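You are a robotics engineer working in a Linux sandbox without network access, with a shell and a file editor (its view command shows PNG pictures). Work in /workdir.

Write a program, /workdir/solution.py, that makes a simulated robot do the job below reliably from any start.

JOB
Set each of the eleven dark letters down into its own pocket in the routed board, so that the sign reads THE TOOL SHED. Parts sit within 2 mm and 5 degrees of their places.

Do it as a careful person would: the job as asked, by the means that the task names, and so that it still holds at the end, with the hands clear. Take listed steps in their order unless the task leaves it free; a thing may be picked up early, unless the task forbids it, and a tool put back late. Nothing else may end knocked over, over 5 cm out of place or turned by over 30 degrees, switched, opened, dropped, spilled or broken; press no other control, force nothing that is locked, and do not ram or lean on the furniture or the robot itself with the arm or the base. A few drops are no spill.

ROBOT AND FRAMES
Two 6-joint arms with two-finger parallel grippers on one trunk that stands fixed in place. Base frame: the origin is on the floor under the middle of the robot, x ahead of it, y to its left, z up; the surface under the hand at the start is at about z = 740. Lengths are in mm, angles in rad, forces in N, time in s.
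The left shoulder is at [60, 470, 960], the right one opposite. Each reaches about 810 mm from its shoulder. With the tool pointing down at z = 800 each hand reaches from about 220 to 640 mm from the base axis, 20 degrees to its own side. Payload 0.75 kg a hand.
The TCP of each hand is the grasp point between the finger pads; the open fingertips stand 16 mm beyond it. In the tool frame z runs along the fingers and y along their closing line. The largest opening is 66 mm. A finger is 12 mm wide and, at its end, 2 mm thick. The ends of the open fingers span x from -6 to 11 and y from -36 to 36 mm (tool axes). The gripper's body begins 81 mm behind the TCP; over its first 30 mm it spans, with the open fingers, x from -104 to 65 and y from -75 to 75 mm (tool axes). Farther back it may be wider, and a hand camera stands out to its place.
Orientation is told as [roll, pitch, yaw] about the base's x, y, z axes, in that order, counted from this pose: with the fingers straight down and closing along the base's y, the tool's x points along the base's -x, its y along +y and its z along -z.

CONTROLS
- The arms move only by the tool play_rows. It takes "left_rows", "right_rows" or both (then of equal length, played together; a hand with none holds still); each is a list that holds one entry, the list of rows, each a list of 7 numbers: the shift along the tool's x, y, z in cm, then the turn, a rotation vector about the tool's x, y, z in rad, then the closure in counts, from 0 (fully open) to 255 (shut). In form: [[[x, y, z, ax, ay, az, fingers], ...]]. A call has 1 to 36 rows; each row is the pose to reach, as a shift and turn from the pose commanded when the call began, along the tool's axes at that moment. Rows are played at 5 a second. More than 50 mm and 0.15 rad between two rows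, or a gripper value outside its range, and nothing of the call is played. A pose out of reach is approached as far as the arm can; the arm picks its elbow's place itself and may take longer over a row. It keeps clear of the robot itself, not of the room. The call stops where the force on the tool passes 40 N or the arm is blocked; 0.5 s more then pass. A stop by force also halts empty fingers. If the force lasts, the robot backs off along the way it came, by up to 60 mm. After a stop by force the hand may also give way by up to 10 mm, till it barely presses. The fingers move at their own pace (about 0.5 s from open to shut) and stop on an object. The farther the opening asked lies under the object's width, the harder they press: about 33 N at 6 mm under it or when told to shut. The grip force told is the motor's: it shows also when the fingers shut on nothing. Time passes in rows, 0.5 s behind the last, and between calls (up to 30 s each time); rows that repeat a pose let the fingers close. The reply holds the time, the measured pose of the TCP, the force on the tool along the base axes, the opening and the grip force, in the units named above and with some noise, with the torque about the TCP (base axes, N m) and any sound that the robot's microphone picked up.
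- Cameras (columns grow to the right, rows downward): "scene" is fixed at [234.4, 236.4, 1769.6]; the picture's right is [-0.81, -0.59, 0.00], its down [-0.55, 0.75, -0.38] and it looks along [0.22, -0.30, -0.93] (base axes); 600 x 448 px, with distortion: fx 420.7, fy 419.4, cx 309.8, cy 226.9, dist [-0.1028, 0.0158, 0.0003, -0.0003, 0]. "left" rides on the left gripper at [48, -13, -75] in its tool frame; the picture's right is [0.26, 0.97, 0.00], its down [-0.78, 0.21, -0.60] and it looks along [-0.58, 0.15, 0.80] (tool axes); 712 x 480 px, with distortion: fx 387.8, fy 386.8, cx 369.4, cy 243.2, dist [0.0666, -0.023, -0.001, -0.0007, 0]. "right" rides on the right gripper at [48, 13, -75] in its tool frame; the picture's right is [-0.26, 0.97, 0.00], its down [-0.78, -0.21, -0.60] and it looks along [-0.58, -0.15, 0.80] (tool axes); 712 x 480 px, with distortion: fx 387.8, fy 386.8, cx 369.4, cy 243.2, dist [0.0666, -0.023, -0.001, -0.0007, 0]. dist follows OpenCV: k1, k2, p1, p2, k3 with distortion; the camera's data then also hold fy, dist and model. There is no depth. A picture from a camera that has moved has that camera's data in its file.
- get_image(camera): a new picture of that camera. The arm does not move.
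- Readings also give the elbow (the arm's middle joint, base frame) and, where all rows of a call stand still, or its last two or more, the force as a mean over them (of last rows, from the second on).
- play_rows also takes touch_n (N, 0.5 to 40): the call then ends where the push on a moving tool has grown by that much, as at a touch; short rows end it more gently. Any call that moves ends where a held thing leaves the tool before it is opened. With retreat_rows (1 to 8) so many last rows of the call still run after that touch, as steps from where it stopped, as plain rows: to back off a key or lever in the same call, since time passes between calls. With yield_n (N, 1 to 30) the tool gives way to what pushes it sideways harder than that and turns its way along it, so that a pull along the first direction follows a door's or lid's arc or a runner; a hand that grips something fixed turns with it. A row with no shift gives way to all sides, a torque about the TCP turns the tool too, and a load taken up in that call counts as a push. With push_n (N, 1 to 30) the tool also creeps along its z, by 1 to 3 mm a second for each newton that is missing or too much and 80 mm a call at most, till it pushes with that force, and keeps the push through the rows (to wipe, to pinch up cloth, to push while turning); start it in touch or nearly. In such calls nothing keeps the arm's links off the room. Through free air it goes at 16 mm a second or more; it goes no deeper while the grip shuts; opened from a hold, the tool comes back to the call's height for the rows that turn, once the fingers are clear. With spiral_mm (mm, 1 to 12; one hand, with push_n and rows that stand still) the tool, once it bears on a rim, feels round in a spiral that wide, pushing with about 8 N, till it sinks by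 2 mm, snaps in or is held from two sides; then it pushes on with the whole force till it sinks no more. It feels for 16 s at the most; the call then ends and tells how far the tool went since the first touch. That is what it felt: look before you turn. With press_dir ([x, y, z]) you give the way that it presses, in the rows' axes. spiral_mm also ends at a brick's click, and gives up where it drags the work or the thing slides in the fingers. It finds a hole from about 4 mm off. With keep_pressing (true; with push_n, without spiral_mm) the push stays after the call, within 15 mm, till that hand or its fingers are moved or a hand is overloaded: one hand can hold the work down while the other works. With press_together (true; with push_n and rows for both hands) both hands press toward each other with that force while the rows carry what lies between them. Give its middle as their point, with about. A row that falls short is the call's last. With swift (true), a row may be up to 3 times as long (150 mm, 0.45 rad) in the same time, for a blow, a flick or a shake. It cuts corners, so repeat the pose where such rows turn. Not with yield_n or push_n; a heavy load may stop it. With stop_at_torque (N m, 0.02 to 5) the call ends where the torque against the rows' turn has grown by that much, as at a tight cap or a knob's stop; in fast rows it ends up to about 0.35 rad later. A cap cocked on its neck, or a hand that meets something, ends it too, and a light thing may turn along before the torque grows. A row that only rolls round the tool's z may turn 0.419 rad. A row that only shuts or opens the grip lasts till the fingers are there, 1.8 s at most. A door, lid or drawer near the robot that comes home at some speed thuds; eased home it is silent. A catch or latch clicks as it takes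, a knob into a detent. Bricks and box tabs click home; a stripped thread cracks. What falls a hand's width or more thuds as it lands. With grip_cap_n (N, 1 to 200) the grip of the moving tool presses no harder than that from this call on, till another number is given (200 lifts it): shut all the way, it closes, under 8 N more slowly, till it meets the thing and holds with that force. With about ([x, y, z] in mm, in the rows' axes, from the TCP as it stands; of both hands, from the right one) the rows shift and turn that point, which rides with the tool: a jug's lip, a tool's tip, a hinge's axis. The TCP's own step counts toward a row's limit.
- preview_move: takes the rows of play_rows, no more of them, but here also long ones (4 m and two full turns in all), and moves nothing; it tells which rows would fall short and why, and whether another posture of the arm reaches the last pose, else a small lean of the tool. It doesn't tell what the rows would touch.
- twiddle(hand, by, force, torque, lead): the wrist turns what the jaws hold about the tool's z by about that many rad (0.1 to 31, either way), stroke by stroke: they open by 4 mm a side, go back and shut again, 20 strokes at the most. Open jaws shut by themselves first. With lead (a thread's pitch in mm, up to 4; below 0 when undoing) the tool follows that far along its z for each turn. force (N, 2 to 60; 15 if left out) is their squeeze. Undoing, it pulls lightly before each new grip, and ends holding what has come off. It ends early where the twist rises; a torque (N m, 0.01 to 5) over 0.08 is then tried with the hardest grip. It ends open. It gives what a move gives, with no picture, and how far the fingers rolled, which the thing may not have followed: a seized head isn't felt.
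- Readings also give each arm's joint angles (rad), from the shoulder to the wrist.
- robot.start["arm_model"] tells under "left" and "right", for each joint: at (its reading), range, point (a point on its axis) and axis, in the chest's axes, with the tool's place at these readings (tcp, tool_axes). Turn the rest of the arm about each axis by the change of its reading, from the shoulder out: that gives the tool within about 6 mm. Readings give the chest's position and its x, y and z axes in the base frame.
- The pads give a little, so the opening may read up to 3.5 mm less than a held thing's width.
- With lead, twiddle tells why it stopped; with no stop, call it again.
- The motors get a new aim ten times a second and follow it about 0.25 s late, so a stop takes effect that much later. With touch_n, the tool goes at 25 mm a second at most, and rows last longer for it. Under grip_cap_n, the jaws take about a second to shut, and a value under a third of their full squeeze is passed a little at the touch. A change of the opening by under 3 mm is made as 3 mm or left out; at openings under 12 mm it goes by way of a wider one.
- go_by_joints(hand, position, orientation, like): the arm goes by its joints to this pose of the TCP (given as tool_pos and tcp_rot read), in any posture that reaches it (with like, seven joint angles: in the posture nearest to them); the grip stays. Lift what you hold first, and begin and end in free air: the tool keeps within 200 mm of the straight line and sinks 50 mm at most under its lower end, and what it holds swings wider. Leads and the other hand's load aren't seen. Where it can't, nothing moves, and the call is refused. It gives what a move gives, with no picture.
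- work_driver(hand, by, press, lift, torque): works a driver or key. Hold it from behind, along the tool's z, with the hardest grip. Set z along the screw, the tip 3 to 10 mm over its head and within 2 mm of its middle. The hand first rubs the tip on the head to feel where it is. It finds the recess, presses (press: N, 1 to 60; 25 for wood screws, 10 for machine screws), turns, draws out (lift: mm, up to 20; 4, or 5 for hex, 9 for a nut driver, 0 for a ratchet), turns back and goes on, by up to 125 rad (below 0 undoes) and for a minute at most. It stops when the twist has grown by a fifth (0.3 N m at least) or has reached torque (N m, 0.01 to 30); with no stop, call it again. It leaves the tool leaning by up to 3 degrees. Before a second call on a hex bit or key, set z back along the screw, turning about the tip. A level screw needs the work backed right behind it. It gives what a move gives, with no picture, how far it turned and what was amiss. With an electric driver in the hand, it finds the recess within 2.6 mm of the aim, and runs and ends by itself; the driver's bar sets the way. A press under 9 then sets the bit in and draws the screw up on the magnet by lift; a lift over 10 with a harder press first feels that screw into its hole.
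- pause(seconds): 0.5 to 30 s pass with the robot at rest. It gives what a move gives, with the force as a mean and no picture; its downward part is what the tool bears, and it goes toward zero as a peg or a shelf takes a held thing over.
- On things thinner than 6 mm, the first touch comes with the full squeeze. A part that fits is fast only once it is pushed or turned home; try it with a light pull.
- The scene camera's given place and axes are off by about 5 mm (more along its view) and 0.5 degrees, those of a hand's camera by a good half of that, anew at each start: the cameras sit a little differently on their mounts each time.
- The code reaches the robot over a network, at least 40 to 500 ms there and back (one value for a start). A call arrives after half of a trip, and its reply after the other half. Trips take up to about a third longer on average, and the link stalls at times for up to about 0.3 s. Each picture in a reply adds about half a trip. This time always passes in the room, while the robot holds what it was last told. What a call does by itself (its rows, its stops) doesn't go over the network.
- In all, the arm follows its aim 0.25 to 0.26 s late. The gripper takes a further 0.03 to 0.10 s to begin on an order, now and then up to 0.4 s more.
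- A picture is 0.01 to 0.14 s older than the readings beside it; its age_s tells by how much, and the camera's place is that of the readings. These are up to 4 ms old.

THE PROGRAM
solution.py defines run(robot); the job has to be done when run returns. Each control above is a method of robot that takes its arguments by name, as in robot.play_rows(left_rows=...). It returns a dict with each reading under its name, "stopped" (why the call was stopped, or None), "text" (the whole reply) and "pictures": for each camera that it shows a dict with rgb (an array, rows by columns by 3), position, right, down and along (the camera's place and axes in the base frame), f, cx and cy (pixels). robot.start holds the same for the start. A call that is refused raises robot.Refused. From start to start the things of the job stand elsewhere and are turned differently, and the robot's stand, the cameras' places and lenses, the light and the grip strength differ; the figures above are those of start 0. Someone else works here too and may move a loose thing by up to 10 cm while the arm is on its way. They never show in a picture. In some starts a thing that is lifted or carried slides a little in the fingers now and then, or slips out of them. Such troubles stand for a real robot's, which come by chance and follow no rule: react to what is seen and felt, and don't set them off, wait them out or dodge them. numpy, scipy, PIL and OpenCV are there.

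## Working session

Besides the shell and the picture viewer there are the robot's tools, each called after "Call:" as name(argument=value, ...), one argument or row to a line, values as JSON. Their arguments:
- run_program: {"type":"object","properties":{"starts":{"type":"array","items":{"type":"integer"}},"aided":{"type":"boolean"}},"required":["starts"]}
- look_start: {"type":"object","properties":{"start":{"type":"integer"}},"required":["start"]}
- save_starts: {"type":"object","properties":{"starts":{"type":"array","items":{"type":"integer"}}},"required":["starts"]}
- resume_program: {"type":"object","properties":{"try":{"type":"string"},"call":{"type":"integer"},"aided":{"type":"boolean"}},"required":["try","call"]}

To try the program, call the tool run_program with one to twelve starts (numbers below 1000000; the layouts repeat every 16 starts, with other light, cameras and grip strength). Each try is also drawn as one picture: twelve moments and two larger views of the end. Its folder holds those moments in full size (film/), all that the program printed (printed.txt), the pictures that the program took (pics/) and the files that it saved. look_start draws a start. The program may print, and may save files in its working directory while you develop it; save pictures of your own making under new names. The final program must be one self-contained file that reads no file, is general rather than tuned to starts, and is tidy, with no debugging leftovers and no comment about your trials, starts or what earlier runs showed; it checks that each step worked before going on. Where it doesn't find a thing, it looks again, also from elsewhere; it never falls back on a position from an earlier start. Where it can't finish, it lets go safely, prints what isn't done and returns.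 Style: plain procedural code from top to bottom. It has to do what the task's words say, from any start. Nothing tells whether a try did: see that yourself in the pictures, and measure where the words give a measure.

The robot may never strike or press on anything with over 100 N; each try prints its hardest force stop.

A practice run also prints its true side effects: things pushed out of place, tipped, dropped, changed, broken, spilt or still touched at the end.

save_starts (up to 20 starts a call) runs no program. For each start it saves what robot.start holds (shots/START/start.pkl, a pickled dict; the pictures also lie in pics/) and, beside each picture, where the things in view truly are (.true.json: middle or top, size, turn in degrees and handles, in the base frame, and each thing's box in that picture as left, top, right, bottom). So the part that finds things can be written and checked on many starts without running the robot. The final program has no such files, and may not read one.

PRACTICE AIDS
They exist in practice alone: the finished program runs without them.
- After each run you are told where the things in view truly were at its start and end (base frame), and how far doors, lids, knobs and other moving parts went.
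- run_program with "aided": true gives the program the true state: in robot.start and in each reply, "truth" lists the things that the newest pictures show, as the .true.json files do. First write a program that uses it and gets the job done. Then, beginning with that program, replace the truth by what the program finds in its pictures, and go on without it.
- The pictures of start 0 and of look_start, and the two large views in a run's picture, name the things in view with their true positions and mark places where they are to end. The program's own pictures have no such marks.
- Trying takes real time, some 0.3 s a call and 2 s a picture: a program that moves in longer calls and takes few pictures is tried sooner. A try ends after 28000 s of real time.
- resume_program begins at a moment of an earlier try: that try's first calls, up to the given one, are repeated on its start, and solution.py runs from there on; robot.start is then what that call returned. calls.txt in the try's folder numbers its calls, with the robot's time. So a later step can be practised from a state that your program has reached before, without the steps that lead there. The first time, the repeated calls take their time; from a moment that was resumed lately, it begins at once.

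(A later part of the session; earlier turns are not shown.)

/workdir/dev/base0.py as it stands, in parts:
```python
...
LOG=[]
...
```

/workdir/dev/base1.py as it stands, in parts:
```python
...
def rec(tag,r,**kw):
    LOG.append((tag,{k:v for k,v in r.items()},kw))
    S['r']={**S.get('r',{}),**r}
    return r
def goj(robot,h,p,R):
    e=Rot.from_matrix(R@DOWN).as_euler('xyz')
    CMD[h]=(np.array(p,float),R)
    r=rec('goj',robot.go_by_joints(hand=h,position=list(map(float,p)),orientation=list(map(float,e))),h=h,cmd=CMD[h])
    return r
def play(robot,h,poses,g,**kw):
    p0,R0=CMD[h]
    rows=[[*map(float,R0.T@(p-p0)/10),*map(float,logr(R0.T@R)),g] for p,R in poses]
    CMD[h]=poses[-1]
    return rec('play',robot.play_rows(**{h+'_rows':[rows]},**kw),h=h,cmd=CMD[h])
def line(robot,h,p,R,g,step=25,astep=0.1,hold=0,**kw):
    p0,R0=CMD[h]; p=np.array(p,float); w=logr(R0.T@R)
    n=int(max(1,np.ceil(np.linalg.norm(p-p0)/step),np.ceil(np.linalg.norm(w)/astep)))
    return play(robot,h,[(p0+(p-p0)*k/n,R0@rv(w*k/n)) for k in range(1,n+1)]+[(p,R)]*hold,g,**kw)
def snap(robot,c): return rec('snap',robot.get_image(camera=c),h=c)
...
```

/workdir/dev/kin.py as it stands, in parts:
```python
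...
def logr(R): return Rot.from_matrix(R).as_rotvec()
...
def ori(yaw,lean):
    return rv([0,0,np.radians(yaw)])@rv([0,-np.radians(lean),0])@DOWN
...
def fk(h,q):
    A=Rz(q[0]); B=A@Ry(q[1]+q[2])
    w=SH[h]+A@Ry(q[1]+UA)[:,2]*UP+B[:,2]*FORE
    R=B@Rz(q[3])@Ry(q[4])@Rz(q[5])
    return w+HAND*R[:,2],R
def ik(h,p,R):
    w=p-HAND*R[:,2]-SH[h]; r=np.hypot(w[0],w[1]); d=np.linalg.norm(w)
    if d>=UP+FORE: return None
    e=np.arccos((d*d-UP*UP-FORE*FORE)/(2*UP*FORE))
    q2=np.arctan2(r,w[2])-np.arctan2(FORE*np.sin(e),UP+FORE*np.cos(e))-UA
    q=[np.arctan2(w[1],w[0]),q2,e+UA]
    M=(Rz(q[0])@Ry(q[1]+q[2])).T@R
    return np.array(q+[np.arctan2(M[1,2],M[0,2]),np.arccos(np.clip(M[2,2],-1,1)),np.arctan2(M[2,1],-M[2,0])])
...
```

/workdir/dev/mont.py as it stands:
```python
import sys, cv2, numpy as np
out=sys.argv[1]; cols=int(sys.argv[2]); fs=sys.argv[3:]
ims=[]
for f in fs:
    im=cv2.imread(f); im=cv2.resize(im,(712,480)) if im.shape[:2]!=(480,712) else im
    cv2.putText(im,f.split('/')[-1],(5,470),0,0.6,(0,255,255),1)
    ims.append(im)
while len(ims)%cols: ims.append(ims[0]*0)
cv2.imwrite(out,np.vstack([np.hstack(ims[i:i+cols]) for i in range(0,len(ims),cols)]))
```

Call:
run_program(
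  starts=[0,1],
)

```text
start 0: the program crashed; ended at 47 s after 68 calls; force stops 0; side effects: none; picture: runs/004_start0/film.png
truly, at the start (base frame, mm): t-shaped letter middle [554.0, -267.0, 749.0], turned -52.0 degrees; h-shaped letter middle [360.0, 254.0, 749.0], turned -86.0 degrees; e-shaped letter middle [484.0, -362.0, 749.0], turned 14.0 degrees; t-shaped letter middle [429.0, 285.0, 749.0], turned -158.0 degrees; o-shaped letter middle [619.0, 289.0, 749.0], turned -77.0 degrees; o-shaped letter middle [715.0, -327.0, 749.0], turned -73.0 degrees; l-shaped letter middle [453.0, 352.0, 749.0], turned 67.0 degrees; s-shaped letter middle [329.0, -170.0, 749.0], turned -34.0 degrees; h-shaped letter middle [580.0, -363.0, 749.0], turned -2.0 degrees; e-shaped letter middle [542.0, 246.0, 749.0], turned -109.0 degrees; d-shaped letter middle [699.0, -192.0, 749.0], turned -140.0 degrees; routed sign board middle [495.0, 0.0, 749.0], turned -90.0 degrees
truly, at the end (base frame, mm): t-shaped letter middle [554.0, -267.0, 749.0], turned -52.0 degrees; h-shaped letter middle [360.0, 254.0, 749.0], turned -86.0 degrees; e-shaped letter middle [484.0, -362.0, 749.0], turned 14.0 degrees; t-shaped letter middle [429.0, 285.0, 749.0], turned -158.0 degrees; o-shaped letter middle [619.0, 289.0, 749.0], turned -77.0 degrees; o-shaped letter middle [715.0, -327.0, 749.0], turned -73.0 degrees; l-shaped letter middle [453.0, 352.0, 749.0], turned 67.0 degrees; s-shaped letter middle [329.0, -170.0, 749.0], turned -34.0 degrees; h-shaped letter middle [580.0, -363.0, 749.0], turned -2.0 degrees; e-shaped letter middle [542.0, 246.0, 749.0], turned -109.0 degrees; d-shaped letter middle [699.0, -192.0, 749.0], turned -140.0 degrees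; routed sign board middle [495.0, 0.0, 749.0], turned -90.0 degrees; leaflet middle [779.0, 88.0, 873.0], turned -87.0 degrees; motor driver middle [517.0, 537.0, 760.0], turned -90.0 degrees; radio module middle [463.0, 537.0, 758.0], turned -90.0 degrees
-6.13] F [-3.6, 3.4, -3.0] None
-0.33 left t 21.9 p-cmd [ -5.94   1.6  -17.04] dq [-4.93 25.55  8.74 -1.1  -3.64 -3.79] F [-1.6, 1.2, -0.7] None
-0.17 left t 22.8 p-cmd [ -5.42   1.7  -16.17] dq [-3.32 23.85  8.81 -3.75 -4.53 -3.7 ] F [1.6, -1.8, -0.7] None
0.00 left t 23.6 p-cmd [ -5.7   2.  -15.3] dq [-2.65 19.92 13.22 -5.53 -6.9  -3.42] F [-8.0, 6.5, -0.7] None
0.17 left t 24.5 p-cmd [ -5.78   1.19 -12.63] dq [ -2.83  18.47   5.8  -10.01   3.09  -2.76] F [-4.5, 4.2, 0.0] None
0.33 left t 25.4 p-cmd [ -5.15   1.18 -11.47] dq [-4.19 14.18 11.41 -1.75 -4.23 -5.24] F [-6.4, 5.3, 0.1] None
0.50 left t 26.3 p-cmd [ -4.82   1.16 -10.01] dq [-2.49 12.24  9.47 -6.48 -1.7  -3.47] F [-10.3, 11.1, 0.8] None
0.67 left t 27.2 p-cmd [-4.98  0.54 -9.05] dq [-2.36  9.51 11.2  -9.89 -4.37  2.28] F [-6.9, 6.8, 1.4] None
0.83 left t 28.0 p-cmd [-4.94  1.41 -7.5 ] dq [ -1.1    6.7   10.69 -10.88   1.08   3.51] F [-13.7, 11.6, 0.6] None
1.00 left t 28.9 p-cmd [-3.8   1.38 -6.25] dq [-2.71  6.25  8.58 -0.84  1.5  -5.2 ] F [-4.7, 3.3, 2.5] None
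pause left t 32.5 p-cmd [-3.6   1.48 -6.75] dq [-2.31  7.29  8.41 -0.78  0.58 -5.02] F [-3.1, 3.0, 2.1] None
 left t 35.3 p-cmd [ -3.5   0.4 -12.3] dq [-7.43 38.35 -6.92  5.65  6.4   0.01] F [9.2, -7.3, -3.3] None
 left t 40.2 p-cmd [-3.4  0.1 -9.8] dq [-5.34 27.8  -1.01  1.97 -0.4  -0.96] F [7.7, -4.8, -2.6] None
 left t 43.0 p-cmd [-2.3  4.9 -8.8] dq [  5.02   4.69  20.36  -4.13 -10.66   7.5 ] F [-10.7, 11.5, 1.5] None
pause left t 46.6 p-cmd [-1.3  3.4 -8.6] dq [ 4.23 10.78  7.98 -4.65 -4.16  7.16] F [-8.9, 9.3, -0.1] None
Traceback (most recent call last):
  File "solution.py", line 72, in run
    play(robot,h,[fk(h,q0+amp*(1-k/16)*(-1)**(k//(1+rep%2))) for k in range(17)],0); show(h,'dither'); snap(robot,h)
    ~~~~^^^^^^^^^^^^^^^^^^^^^^^^^^^^^^^^^^^^^^^^^^^^^^^^^^^^^^^^^^^^^^^^^^^^^^^^^^^
  File "solution.py", line 46, in play
    return rec('play',robot.play_rows(**{h+'_rows':[rows]},**kw),h=h,cmd=CMD[h])
                      ~~~~~~~~~~~~~~~^^^^^^^^^^^^^^^^^^^^^^^^^^^
Refused: row 2 steps farther than a row can; nothing moved

start 1: the program crashed; ended at 47 s after 68 calls; force stops 0; side effects: none; picture: runs/004_start1/film.png
truly, at the start (base frame, mm): t-shaped letter middle [533.0, -281.0, 749.0], turned -85.0 degrees; h-shaped letter middle [407.0, 276.0, 749.0], turned -135.0 degrees; e-shaped letter middle [457.0, -379.0, 749.0], turned -27.0 degrees; t-shaped letter middle [490.0, 353.0, 749.0], turned 172.0 degrees; o-shaped letter middle [664.0, 285.0, 749.0], turned -42.0 degrees; o-shaped letter middle [682.0, -369.0, 749.0], turned -135.0 degrees; l-shaped letter middle [397.0, 383.0, 749.0], turned 100.0 degrees; s-shaped letter middle [454.0, -278.0, 749.0], turned -84.0 degrees; h-shaped letter middle [567.0, -373.0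, 749.0], turned 32.0 degrees; e-shaped letter middle [552.0, 256.0, 749.0], turned -123.0 degrees; d-shaped letter middle [612.0, -273.0, 749.0], turned -154.0 degrees; routed sign board middle [495.0, 0.0, 749.0], turned -90.0 degrees
truly, at the end (base frame, mm): t-shaped letter middle [533.0, -281.0, 749.0], turned -85.0 degrees; h-shaped letter middle [407.0, 276.0, 749.0], turned -135.0 degrees; e-shaped letter middle [457.0, -379.0, 749.0], turned -27.0 degrees; t-shaped letter middle [490.0, 353.0, 749.0], turned 172.0 degrees; o-shaped letter middle [664.0, 285.0, 749.0], turned -42.0 degrees; o-shaped letter middle [682.0, -369.0, 749.0], turned -135.0 degrees; l-shaped letter middle [397.0, 383.0, 749.0], turned 100.0 degrees; s-shaped letter middle [454.0, -278.0, 749.0], turned -84.0 degrees; h-shaped letter middle [567.0, -373.0, 749.0], turned 32.0 degrees; e-shaped letter middle [552.0, 256.0, 749.0], turned -123.0 degrees; d-shaped letter middle [612.0, -273.0, 749.0], turned -154.0 degrees; routed sign board middle [495.0, 0.0, 749.0], turned -90.0 degrees; leaflet middle [791.0, -66.0, 873.0], turned -95.0 degrees; radio module middle [463.0, 538.0, 758.0], turned -90.0 degrees; motor driver middle [517.0, 538.0, 760.0], turned -90.0 degrees
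.38 -4.55] F [-2.4, 1.7, -2.8] None
-0.33 left t 22.2 p-cmd [ -6.24   3.   -20.14] dq [-2.27 28.51 13.48 -4.79 -8.13 -2.43] F [-6.7, 6.6, -3.1] None
-0.17 left t 23.0 p-cmd [ -5.82   3.   -17.57] dq [-3.34 25.91  9.68 -0.23 -1.09 -4.16] F [-9.1, 7.5, -1.6] None
0.00 left t 23.9 p-cmd [ -5.2   3.1 -16.5] dq [-1.3  23.68 10.04 -3.82 -2.61 -6.99] F [-2.7, 2.0, -0.1] None
0.17 left t 24.8 p-cmd [ -5.38   2.09 -14.33] dq [-2.28 21.09  7.18 -6.01  0.91  1.73] F [-9.3, 9.5, -1.2] None
0.33 left t 25.6 p-cmd [ -5.65   1.98 -13.57] dq [ -1.51  18.93   8.19 -10.19   0.97   1.79] F [-8.2, 8.0, -0.9] None
0.50 left t 26.5 p-cmd [ -5.12   1.96 -12.41] dq [-2.62 15.46 11.9  -3.57 -3.74 -1.3 ] F [-6.4, 4.7, -0.7] None
0.67 left t 27.4 p-cmd [ -5.58   1.74 -10.45] dq [-3.86 13.31  8.87 -3.29  3.81 -4.77] F [-11.3, 10.5, 1.1] None
0.83 left t 28.2 p-cmd [-5.44  1.51 -9.7 ] dq [-3.16  9.72 13.29 -5.13 -2.19 -6.49] F [-6.5, 5.9, 0.6] None
1.00 left t 29.1 p-cmd [-5.6   1.28 -8.85] dq [-3.68  7.29 15.13 -4.79 -3.46 -0.53] F [-11.1, 11.2, 1.3] None
pause left t 32.7 p-cmd [-4.4   1.18 -8.35] dq [-2.8   9.14 10.09 -3.45 -1.65 -0.8 ] F [-9.0, 8.8, 0.7] None
 left t 35.5 p-cmd [ -1.9   1.3 -12.8] dq [-2.97 40.24 -7.85  6.13  3.44  3.18] F [8.6, -6.6, -3.1] None
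 left t 40.5 p-cmd [ -2.8   0.8 -10.3] dq [-2.67 30.07 -2.55  2.48  1.21 -3.52] F [6.3, -5.0, -3.1] None
 left t 43.2 p-cmd [-4.1  5.7 -7.9] dq [ 2.11 -1.16 28.5   1.45 -9.15  1.24] F [-11.2, 12.3, 1.3] None
pause left t 46.8 p-cmd [-3.4  4.2 -8. ] dq [ 1.08  4.35 18.32  0.76 -4.56 -1.45] F [-2.6, 4.1, 2.2] None
Traceback (most recent call last):
  File "solution.py", line 72, in run
    play(robot,h,[fk(h,q0+amp*(1-k/16)*(-1)**(k//(1+rep%2))) for k in range(17)],0); show(h,'dither'); snap(robot,h)
    ~~~~^^^^^^^^^^^^^^^^^^^^^^^^^^^^^^^^^^^^^^^^^^^^^^^^^^^^^^^^^^^^^^^^^^^^^^^^^^^
  File "solution.py", line 46, in play
    return rec('play',robot.play_rows(**{h+'_rows':[rows]},**kw),h=h,cmd=CMD[h])
                      ~~~~~~~~~~~~~~~^^^^^^^^^^^^^^^^^^^^^^^^^^^
Refused: row 2 steps farther than a row can; nothing moved
```

```bash
cd /workdir; cat runs/004_start0/printed.txt | head -62; sed -n 20,55p runs/004_start1/printed.txt
```

```text
 right t 1.5 p-cmd [-0.1  1.6 -6.6] dq [ 4.41 27.07 -3.16  1.04  5.61 -0.01] F [8.3, 5.7, 2.3] None
t: 3.0
left_tool_pos: [487.4, 99.3, 826.3]
left_tcp_rot: [0.004, -0.247, 0.007]
left_ft_force: [2.9, -2.9, 5.3]
left_wrist_torque: [0.17, 0.26, 0.16]
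left_finger_gap: 65.9
left_grasp_force: 0.0
left_joint angles: [0.777, 0.775, 0.0, 1.182, -0.208, 1.021, 0.876]
left_elbow: [240.1, 293.2, 1132.8]
right_tool_pos: [300.0, -329.3, 993.1]
right_tcp_rot: [-0.012, 0.026, 0.003]
right_ft_force: [7.8, 5.2, 1.9]
right_wrist_torque: [-0.12, 0.26, -0.03]
right_finger_gap: 65.9
right_grasp_force: 0.1
right_joint angles: [0.529, -0.218, 0.0, 2.035, 0.002, 1.354, 0.524]
right_elbow: [53.9, -474.0, 1266.0]
chest position: [0.0, -0.2, 960.0]
chest axes: [[1.0, 0.0, 0.0], [0.0, 1.0, 0.0], [0.0, 0.0, 1.0]]
 left t 3.0 p-cmd [-2.6 -0.7 -3.7] dq [-2.13  9.71 -7.87 -8.4  12.53 -4.71] F [2.9, -2.9, 5.3] None
[-0.77  0.77  1.19  0.22  1.01 -0.87]
0.17 left t 3.7 p-cmd [-2.78  0.19 -5.03] dq [-1.5   6.89  2.86 -5.97  1.52 -3.15] F [3.5, -3.7, 4.1] None
0.33 left t 4.6 p-cmd [-2.85  0.08 -5.27] dq [-1.26  6.36  4.71 -7.15 -1.3   2.05] F [-4.0, 3.5, 2.6] None
0.50 left t 5.5 p-cmd [-3.32  0.26 -6.31] dq [-2.02  6.92  7.43 -5.43 -3.36 -0.43] F [-5.6, 4.5, 1.3] None
0.67 left t 6.3 p-cmd [-2.88  0.54 -6.55] dq [-0.61  5.96 10.3  -6.5  -8.17 -3.  ] F [-6.8, 7.6, 0.7] None
0.83 left t 7.2 p-cmd [-4.44  1.51 -7.7 ] dq [-0.88  6.33 12.65 -8.52 -3.1   5.  ] F [-10.3, 8.0, 1.1] None
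1.00 left t 8.1 p-cmd [-4.4   1.28 -6.95] dq [-0.61  3.95 14.64 -9.84 -5.67  2.86] F [-8.1, 7.0, 1.1] None
0.83 left t 9.0 p-cmd [-2.44  3.31 -7.8 ] dq [ 2.86  7.83 10.56 -5.11 -2.35  6.89] F [-2.4, 4.7, 2.2] None
0.67 left t 9.8 p-cmd [-2.28  3.34 -8.55] dq [ 2.06 11.29  6.7  -2.17  1.19  7.79] F [-8.6, 8.5, 0.9] None
0.50 left t 10.7 p-cmd [-1.62  4.26 -9.31] dq [ 3.37 13.68  4.84 -0.15  3.2   1.35] F [-1.1, 2.2, 2.7] None
0.33 left t 11.5 p-cmd [ -2.05   4.38 -10.07] dq [ 2.3  16.49  1.89  1.41  8.25  0.78] F [2.7, -4.0, 1.6] None
0.17 left t 12.4 p-cmd [ -2.58   3.89 -10.83] dq [ 0.42 19.34 -1.    2.94 11.52  1.33] F [2.9, -2.6, 2.3] None
0.00 left t 13.2 p-cmd [ -2.1   3.8 -12.5] dq [ 1.55 21.29  1.35  1.71  4.11  1.5 ] F [4.8, -3.5, 0.9] None
-0.17 left t 14.1 p-cmd [ -2.02   4.1  -14.67] dq [ 1.56 24.95  2.18  3.7   1.16  2.8 ] F [7.1, -6.6, 0.8] None
-0.33 left t 15.0 p-cmd [ -2.34   4.2  -16.04] dq [ 0.75 27.8   1.5   5.38  2.03  3.92] F [0.6, -0.3, -0.5] None
-0.50 left t 15.8 p-cmd [ -2.15   4.7  -16.82] dq [ 1.65 30.04 -0.37  4.86  4.37 -0.52] F [5.6, -5.5, -1.0] None
-0.67 left t 16.7 p-cmd [ -2.16   5.19 -17.5 ] dq [ 2.49 32.95 -4.21  3.28 10.01  3.55] F [5.6, -6.0, -1.9] None
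-0.83 left t 17.5 p-cmd [ -1.67   4.77 -18.98] dq [ 2.62 35.49 -3.4   3.93  3.74  5.93] F [9.9, -9.5, -0.8] None
-1.00 left t 18.5 p-cmd [ -2.27   4.95 -20.16] dq [ 1.91 37.27 -2.88  4.39  4.7  -2.89] F [9.3, -8.2, -0.3] None
-0.83 left t 19.4 p-cmd [ -3.57   3.57 -19.48] dq [ 0.03 34.27  0.26 -0.24  1.47 -3.48] F [8.2, -7.3, -1.8] None
-0.67 left t 20.2 p-cmd [ -4.66   2.29 -18.8 ] dq [-1.85 31.39  3.33 -3.53 -2.02 -2.86] F [5.5, -5.9, -1.5] None
-0.50 left t 21.1 p-cmd [ -5.85   1.7  -18.02] dq [-3.45 29.16  4.47 -5.92  0.02 -6.13] F [-3.6, 3.4, -3.0] None
-0.33 left t 21.9 p-cmd [ -5.94   1.6  -17.04] dq [-4.93 25.55  8.74 -1.1  -3.64 -3.79] F [-1.6, 1.2, -0.7] None
-0.17 left t 22.8 p-cmd [ -5.42   1.7  -16.17] dq [-3.32 23.85  8.81 -3.75 -4.53 -3.7 ] F [1.6, -1.8, -0.7] None
0.00 left t 23.6 p-cmd [ -5.7   2.  -15.3] dq [-2.65 19.92 13.22 -5.53 -6.9  -3.42] F [-8.0, 6.5, -0.7] None
0.17 left t 24.5 p-cmd [ -5.78   1.19 -12.63] dq [ -2.83  18.47   5.8  -10.01   3.09  -2.76] F [-4.5, 4.2, 0.0] None
0.33 left t 25.4 p-cmd [ -5.15   1.18 -11.47] dq [-4.19 14.18 11.41 -1.75 -4.23 -5.24] F [-6.4, 5.3, 0.1] None
0.50 left t 26.3 p-cmd [ -4.82   1.16 -10.01] dq [-2.49 12.24  9.47 -6.48 -1.7  -3.47] F [-10.3, 11.1, 0.8] None
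0.67 left t 27.2 p-cmd [-4.98  0.54 -9.05] dq [-2.36  9.51 11.2  -9.89 -4.37  2.28] F [-6.9, 6.8, 1.4] None
0.83 left t 28.0 p-cmd [-4.94  1.41 -7.5 ] dq [ -1.1    6.7   10.69 -10.88   1.08   3.51] F [-13.7, 11.6, 0.6] None
1.00 left t 28.9 p-cmd [-3.8   1.38 -6.25] dq [-2.71  6.25  8.58 -0.84  1.5  -5.2 ] F [-4.7, 3.3, 2.5] None
pause left t 32.5 p-cmd [-3.6   1.48 -6.75] dq [-2.31  7.29  8.41 -0.78  0.58 -5.02] F [-3.1, 3.0, 2.1] None
 left t 35.3 p-cmd [ -3.5   0.4 -12.3] dq [-7.43 38.35 -6.92  5.65  6.4   0.01] F [9.2, -7.3, -3.3] None
 left t 40.2 p-cmd [-3.4  0.1 -9.8] dq [-5.34 27.8  -1.01  1.97 -0.4  -0.96] F [7.7, -4.8, -2.6] None
 left t 43.0 p-cmd [-2.3  4.9 -8.8] dq [  5.02   4.69  20.36  -4.13 -10.66   7.5 ] F [-10.7, 11.5, 1.5] None
pause left t 46.6 p-cmd [-1.3  3.4 -8.6] dq [ 4.23 10.78  7.98 -4.65 -4.16  7.16] F [-8.9, 9.3, -0.1] None
Traceback (most recent call last):
chest axes: [[1.0, 0.0, 0.0], [0.0, 1.0, 0.0], [0.0, 0.0, 1.0]]
 left t 3.1 p-cmd [-2.4  0.  -3. ] dq [-1.89  5.58 -1.8  -4.74  7.83 -1.91] F [1.9, -2.4, 4.9] None
[-0.77  0.77  1.19  0.22  1.01 -0.87]
0.17 left t 3.8 p-cmd [-2.88 -0.41 -4.63] dq [-2.57  6.86  1.65 -5.4   1.91 -2.34] F [-1.9, 1.5, 1.7] None
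0.33 left t 4.7 p-cmd [-4.05  0.38 -6.77] dq [-3.47  8.55  5.64 -3.83  1.79 -5.28] F [-8.7, 8.7, 1.5] None
0.50 left t 5.5 p-cmd [-3.92  0.06 -6.01] dq [-2.41  6.07  7.6  -7.75 -1.64 -5.23] F [-8.8, 8.3, 1.7] None
0.67 left t 6.4 p-cmd [-3.48  0.44 -5.45] dq [-3.69  5.11  8.43  0.11 -1.69 -5.12] F [-5.7, 5.8, 3.2] None
0.83 left t 7.2 p-cmd [-4.64  1.91 -8.5 ] dq [-2.69  8.24 12.37 -1.8  -1.01 -4.51] F [-12.8, 12.3, 0.9] None
1.00 left t 8.1 p-cmd [-4.1   1.08 -8.35] dq [-2.28  8.12 12.29 -3.76 -5.97 -6.27] F [-12.6, 10.8, 1.5] None
0.83 left t 9.0 p-cmd [-2.94  2.51 -8.9 ] dq [-0.15 10.9   9.06 -0.51 -2.21 -2.68] F [-9.0, 7.6, -0.3] None
0.67 left t 9.8 p-cmd [-2.18  3.64 -9.55] dq [ 2.53 14.41  4.01 -2.4   3.79  3.52] F [-11.4, 11.4, -0.2] None
0.50 left t 10.9 p-cmd [ -1.62   3.56 -10.11] dq [ 3.65 17.08  0.63 -4.34  4.58  3.08] F [2.6, -1.9, 2.3] None
0.33 left t 11.8 p-cmd [ -1.85   3.48 -10.87] dq [ 1.79 19.57 -1.16  0.27  6.95  3.78] F [1.1, -2.0, 1.3] None
0.17 left t 12.6 p-cmd [ -1.68   3.79 -12.33] dq [ 2.55 22.19 -1.11 -0.07  5.38  4.46] F [5.5, -5.3, 1.7] None
0.00 left t 13.5 p-cmd [ -2.4   4.5 -14.9] dq [ 2.17 25.02  2.41  1.5   3.14  3.35] F [7.8, -8.0, 0.6] None
-0.17 left t 14.3 p-cmd [ -2.42   4.4  -15.67] dq [ 0.85 28.53 -1.54  4.87  7.19  1.58] F [3.1, -2.3, -0.6] None
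-0.33 left t 15.2 p-cmd [ -1.84   4.3  -16.44] dq [ 1.47 30.5  -2.41  5.11  4.67  4.03] F [8.3, -7.6, 0.0] None
-0.50 left t 16.1 p-cmd [ -2.65   4.   -17.62] dq [ 2.72 33.06 -4.49 -4.28  7.22  6.64] F [4.1, -4.3, -0.4] None
-0.67 left t 16.9 p-cmd [ -2.46   4.99 -19.3 ] dq [ 4.18 35.57 -3.56 -4.18  6.61  8.68] F [10.9, -8.8, -0.8] None
-0.83 left t 17.8 p-cmd [ -2.47   5.37 -19.98] dq [ 3.38 37.95 -5.69 -0.34 10.19  8.97] F [6.5, -6.0, -1.6] None
-1.00 left t 18.6 p-cmd [ -3.37   5.45 -23.26] dq [ 2.16 40.7   0.97  1.36  1.42 -2.2 ] F [11.5, -11.3, -2.1] None
-0.83 left t 19.5 p-cmd [ -4.67   4.17 -22.88] dq [-0.19 38.19  4.43 -1.15 -2.11 -1.62] F [12.2, -11.8, -2.0] None
-0.67 left t 20.3 p-cmd [ -6.26   4.29 -22.2 ] dq [-1.94 34.42  8.92 -1.71 -0.21 -2.44] F [-3.5, 2.5, -2.7] None
-0.50 left t 21.3 p-cmd [ -6.25   3.8  -21.32] dq [-1.79 31.13 12.4  -3.52 -5.38 -4.55] F [-2.4, 1.7, -2.8] None
-0.33 left t 22.2 p-cmd [ -6.24   3.   -20.14] dq [-2.27 28.51 13.48 -4.79 -8.13 -2.43] F [-6.7, 6.6, -3.1] None
-0.17 left t 23.0 p-cmd [ -5.82   3.   -17.57] dq [-3.34 25.91  9.68 -0.23 -1.09 -4.16] F [-9.1, 7.5, -1.6] None
0.00 left t 23.9 p-cmd [ -5.2   3.1 -16.5] dq [-1.3  23.68 10.04 -3.82 -2.61 -6.99] F [-2.7, 2.0, -0.1] None
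0.17 left t 24.8 p-cmd [ -5.38   2.09 -14.33] dq [-2.28 21.09  7.18 -6.01  0.91  1.73] F [-9.3, 9.5, -1.2] None
0.33 left t 25.6 p-cmd [ -5.65   1.98 -13.57] dq [ -1.51  18.93   8.19 -10.19   0.97   1.79] F [-8.2, 8.0, -0.9] None
0.50 left t 26.5 p-cmd [ -5.12   1.96 -12.41] dq [-2.62 15.46 11.9  -3.57 -3.74 -1.3 ] F [-6.4, 4.7, -0.7] None
0.67 left t 27.4 p-cmd [ -5.58   1.74 -10.45] dq [-3.86 13.31  8.87 -3.29  3.81 -4.77] F [-11.3, 10.5, 1.1] None
0.83 left t 28.2 p-cmd [-5.44  1.51 -9.7 ] dq [-3.16  9.72 13.29 -5.13 -2.19 -6.49] F [-6.5, 5.9, 0.6] None
1.00 left t 29.1 p-cmd [-5.6   1.28 -8.85] dq [-3.68  7.29 15.13 -4.79 -3.46 -0.53] F [-11.1, 11.2, 1.3] None
pause left t 32.7 p-cmd [-4.4   1.18 -8.35] dq [-2.8   9.14 10.09 -3.45 -1.65 -0.8 ] F [-9.0, 8.8, 0.7] None
 left t 35.5 p-cmd [ -1.9   1.3 -12.8] dq [-2.97 40.24 -7.85  6.13  3.44  3.18] F [8.6, -6.6, -3.1] None
 left t 40.5 p-cmd [ -2.8   0.8 -10.3] dq [-2.67 30.07 -2.55  2.48  1.21 -3.52] F [6.3, -5.0, -3.1] None
```

```bash
cd /workdir; python3 - <<'EOF'
import cv2, numpy as np
def feats(f,box=None,s=1):
    im=cv2.imread(f)
    if box: im=im[box[1]:box[3],box[0]:box[2]]
    L=np.log(cv2.GaussianBlur(im.astype(np.float32),(0,0),1.0)+4)
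    gb=L[...,1]-L[...,0]; rg=L[...,2]-L[...,1]
    def n(a,k): return np.repeat(np.clip(128+(a-np.median(a))*k,0,255).astype(np.uint8)[...,None],3,2)
    return cv2.resize(np.hstack([im,n(gb,500),n(rg,700),n(gb-rg,500)]),None,fx=s,fy=s,interpolation=cv2.INTER_NEAREST)
P='runs/003_start0/pics/'
o=[feats(P+'024_left.png',(230,0,630,480)),feats(P+'027_left.png',(200,0,600,480)),feats(P+'049_right.png',(150,0,550,480))]
cv2.imwrite('pics/a.png',np.vstack(o))
EOF
python3 dev/mont.py pics/b.png 3 shots/{1,2,3,4,5,6,7,8,9,10,11,12}/pics/000_right.png
```

```text
(no output)
```

View /workdir/pics/a.png

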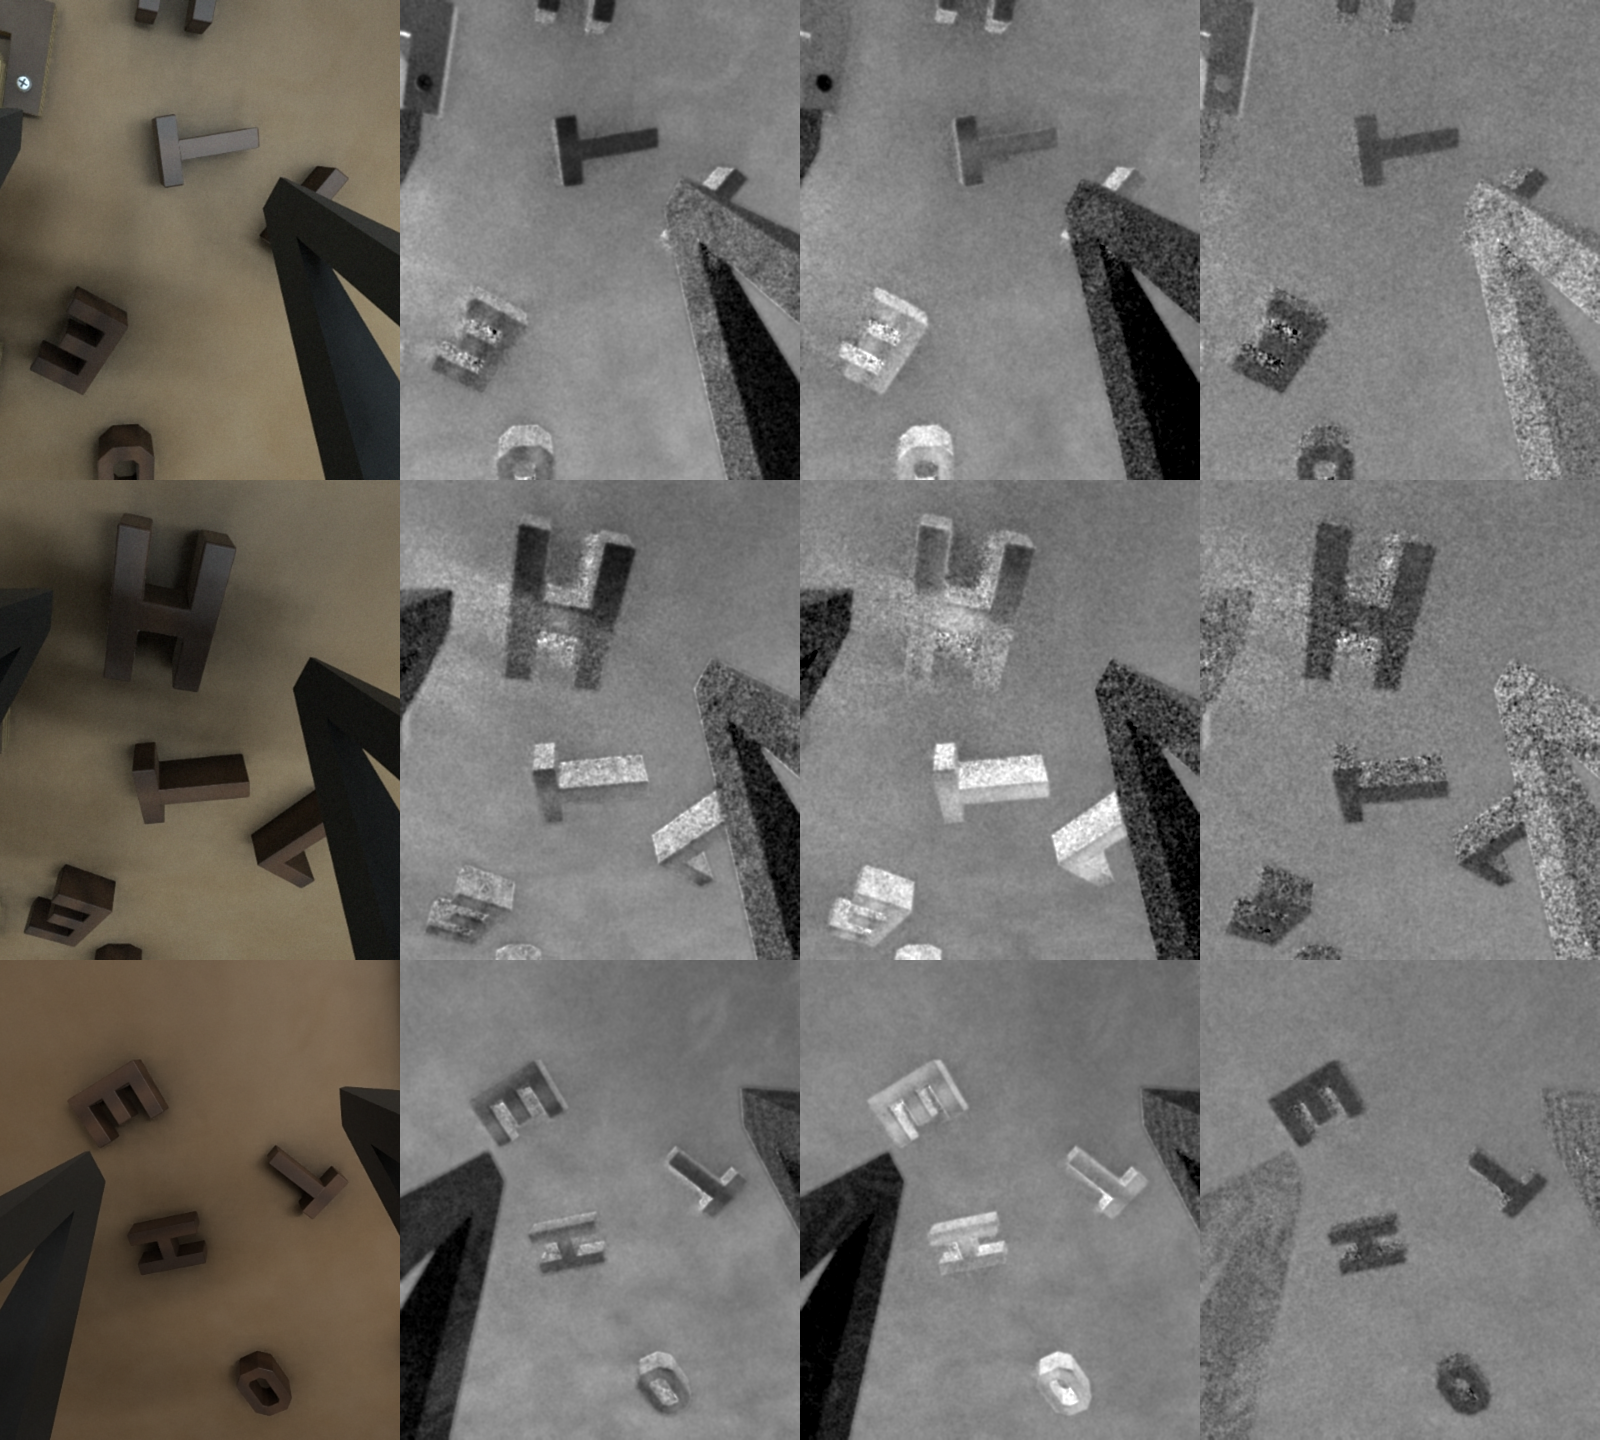

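View /workdir/pics/b.png

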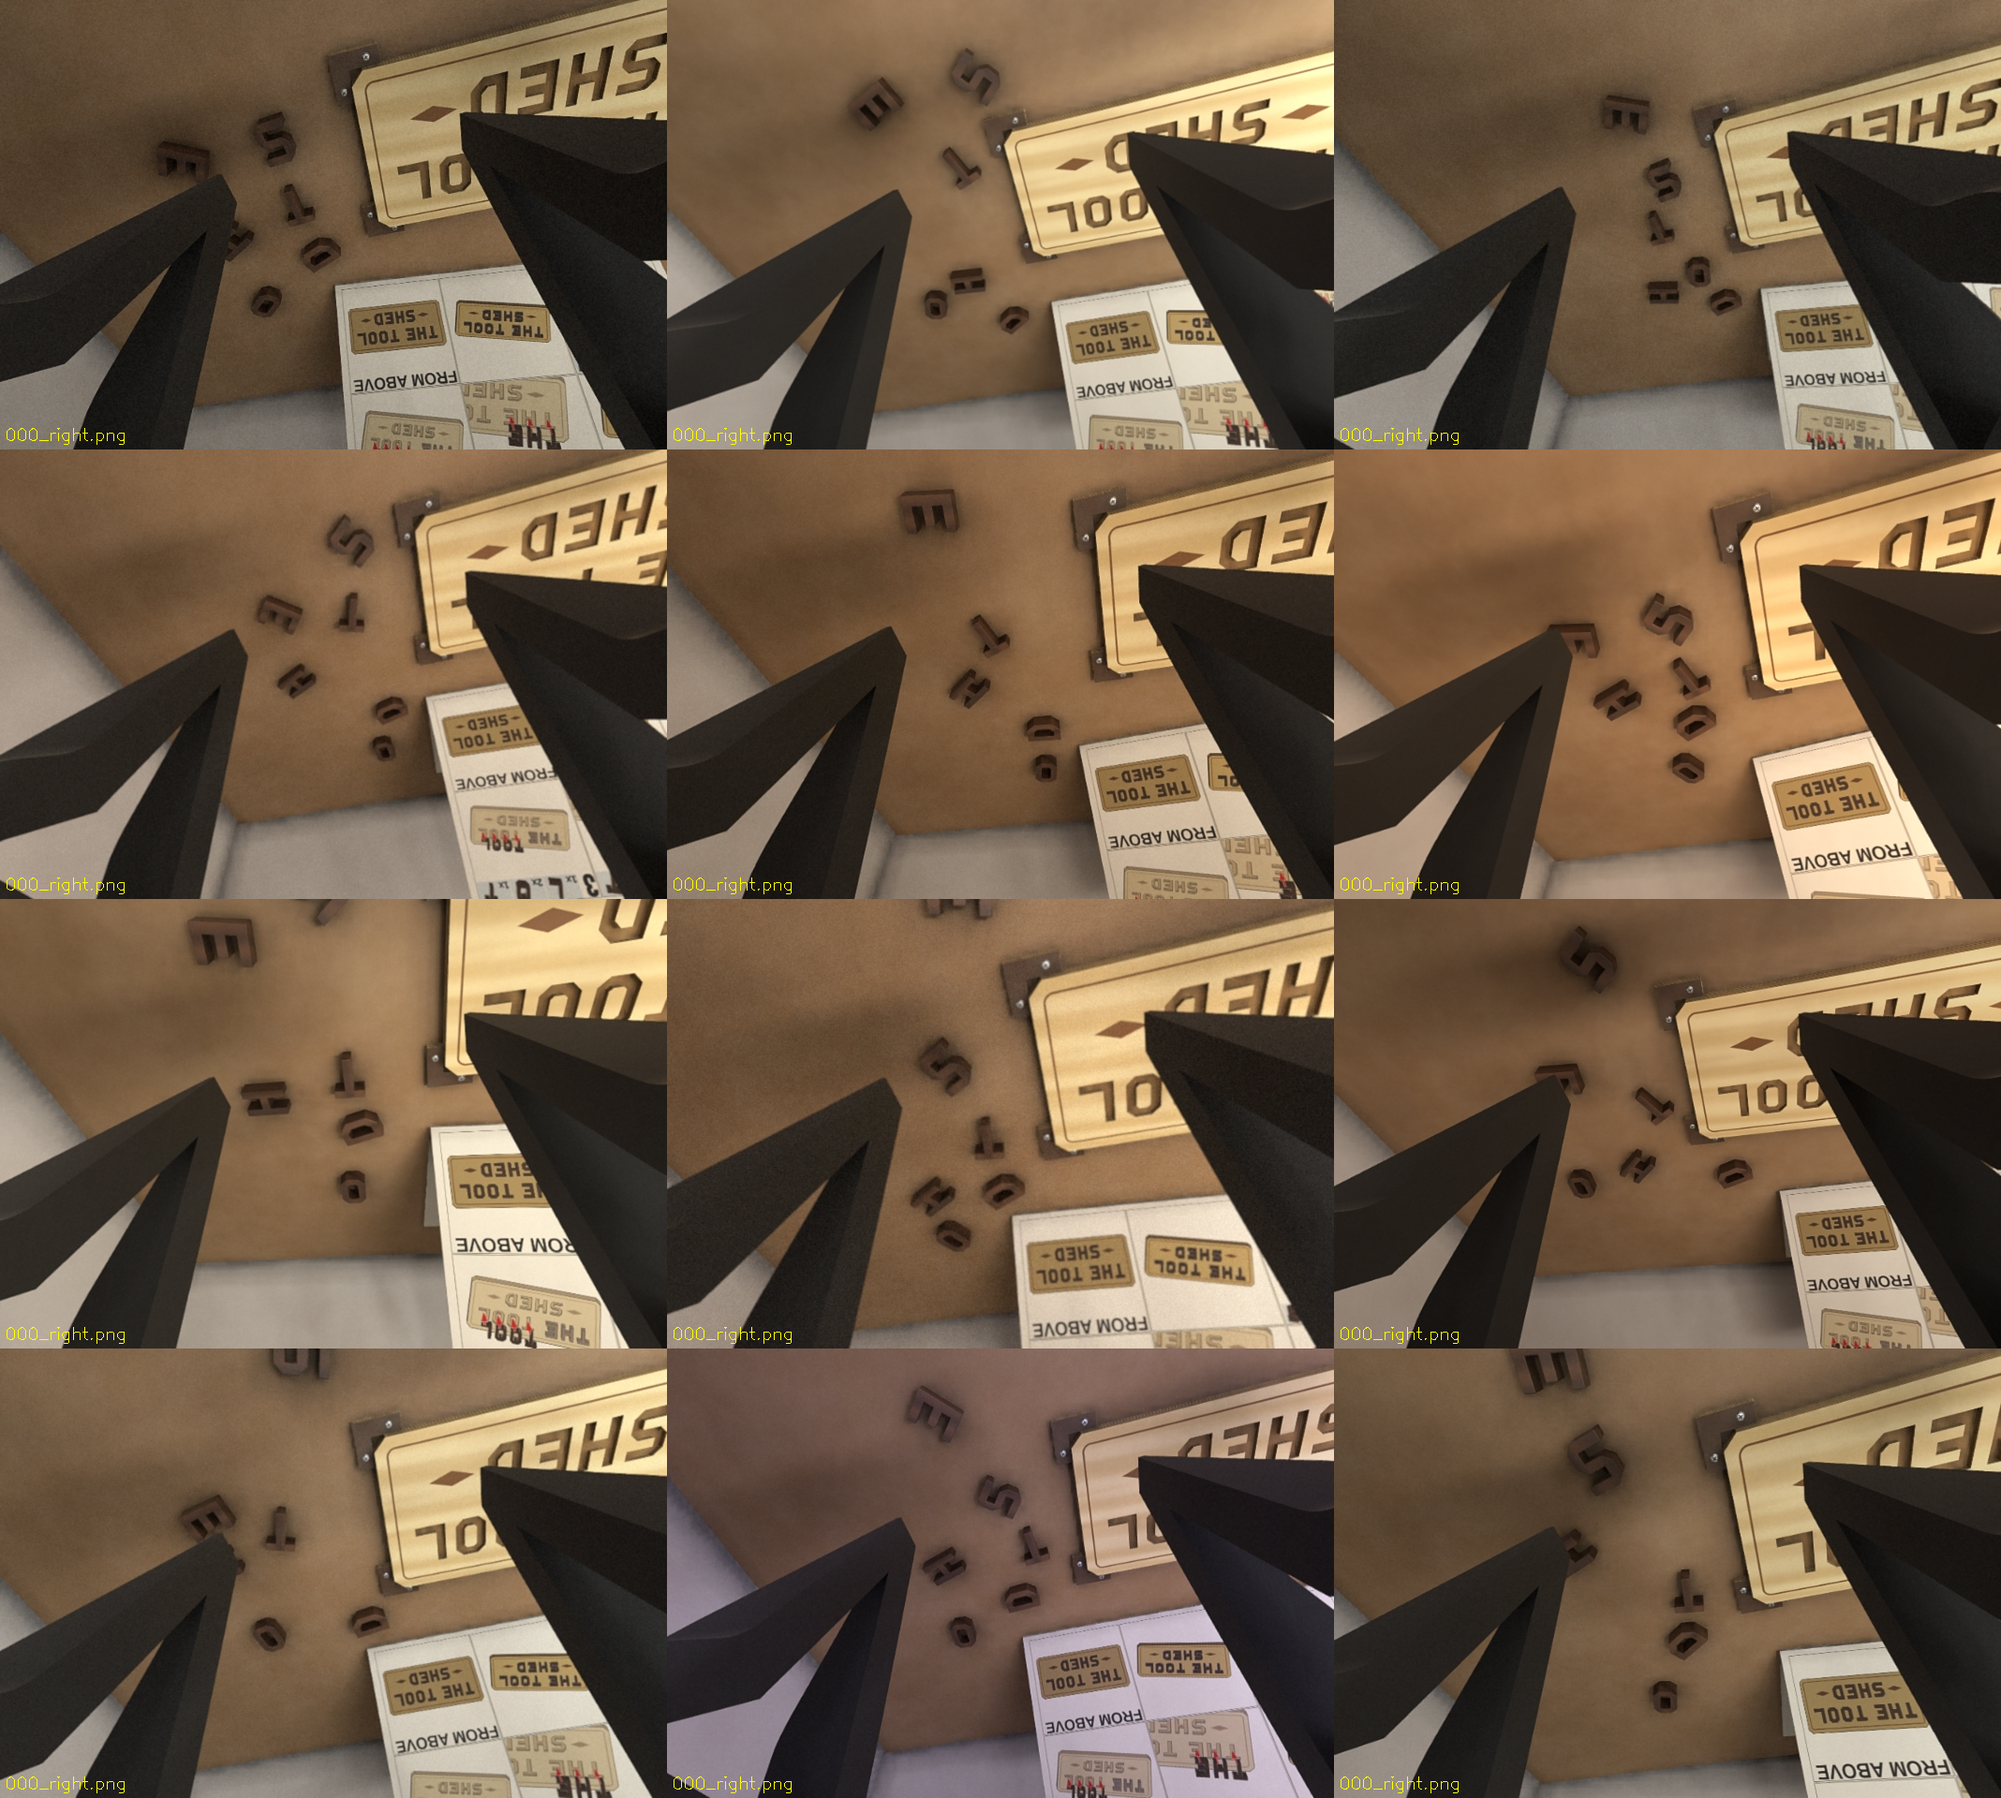

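```bash
cd /workdir; cat > dev/e3.py <<'EOF'
LO=np.array([-3.05,-1.81,0.3,-3.05,0.2,-3.05]); HI=np.array([3.05,1.2,3.0,3.05,2.15,3.05])
def okq(q): return q is not None and (q>LO).all() and (q<HI).all()
def jmove(robot,h,p,R,g):
    q0=ik(h,*CMD[h]); q1=ik(h,np.array(p,float),R)
    zmin=min(CMD[h][0][2],p[2])
    n=2
    while True:
        ps=[fk(h,q0+(q1-q0)*k/n) for k in range(n+1)]
        if max(np.linalg.norm(a[0]-b[0]) for a,b in zip(ps,ps[1:]))<35 and max(np.linalg.norm(logr(a[1].T@b[1])) for a,b in zip(ps,ps[1:]))<0.13: break
        n+=1
    for i in range(1,n+1,20): play(robot,h,ps[i:i+20],g)
def run(robot):
    rec('start',robot.start)
    rng=np.random.default_rng(int(robot.start['left_tool_pos'][2]*10))
    goj(robot,'right',[300,-330,1000],ori(0,0))
    goj(robot,'left',[300,330,1000],ori(0,0))
    for h,s in (('left',1),('right',-1)):
        jmove(robot,h,[440,s*70,850],ori(0,-10),0)
        line(robot,h,[440,s*70,815],ori(0,-10),0)
        for g in (0,77,131,200,0):
            play(robot,h,[CMD[h]]*3,g); snap(robot,h); LOG[-1][2]['kind']='finger'
        line(robot,h,[440,s*70,860],ori(0,-10),0)
        n=0
        while n<12:
            p=[rng.uniform(400,530),s*rng.uniform(20,170),rng.uniform(845,920)]; R=ori(rng.uniform(-150,150),rng.uniform(-35,25))
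            if not okq(ik(h,np.array(p),R)): continue
            n+=1; jmove(robot,h,p,R,0); snap(robot,h); LOG[-1][2]['kind']='board'
        for p,y,l in (([340,s*120,900],0,-20),([360,s*300,900],0,-20),([480,s*320,900],0,-20),([590,s*320,900],0,-5),([640,s*320,880],0,15),([660,s*320,880],s*-140,-25)):
            if not okq(ik(h,np.array(p),ori(y,l))): print('no',p); continue
            jmove(robot,h,p,ori(y,l),0); snap(robot,h); LOG[-1][2]['kind']='survey'
        jmove(robot,h,[400,s*330,900],ori(0,0),0)
        T=[t for t in robot.start['truth'] if 'letter' in t['name'] and t['centre'][1]*s>0]
        for t in T:
            for k in range(60):
                R=ori(t['yaw']+90*rng.integers(4),rng.uniform(-30,35)); p=np.array(t['centre'])+[0,0,60]
                if okq(ik(h,p,R)) and okq(ik(h,p+[0,0,40],R)) and not (t['centre'][0]>640 and abs(t['centre'][1])<300 and R[0,2]<0.3):
                    jmove(robot,h,p+[0,0,40],R,0); line(robot,h,p,R,0); snap(robot,h); LOG[-1][2]['kind']='pre'; line(robot,h,p+[0,0,40],R,0)
                    break
        jmove(robot,h,[300,s*330,1000],ori(0,0),0)
    snap(robot,'scene'); LOG[-1][2]['kind']='scene'
    pickle.dump(LOG,open('log.pkl','wb'))
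EOF
cat dev/kin.py dev/base1.py dev/e3.py > solution.py; df -h /workdir
```

```text
Filesystem      Size  Used Avail Use% Mounted on
/dev/vda        252G  1.5G   80G   2% /
```

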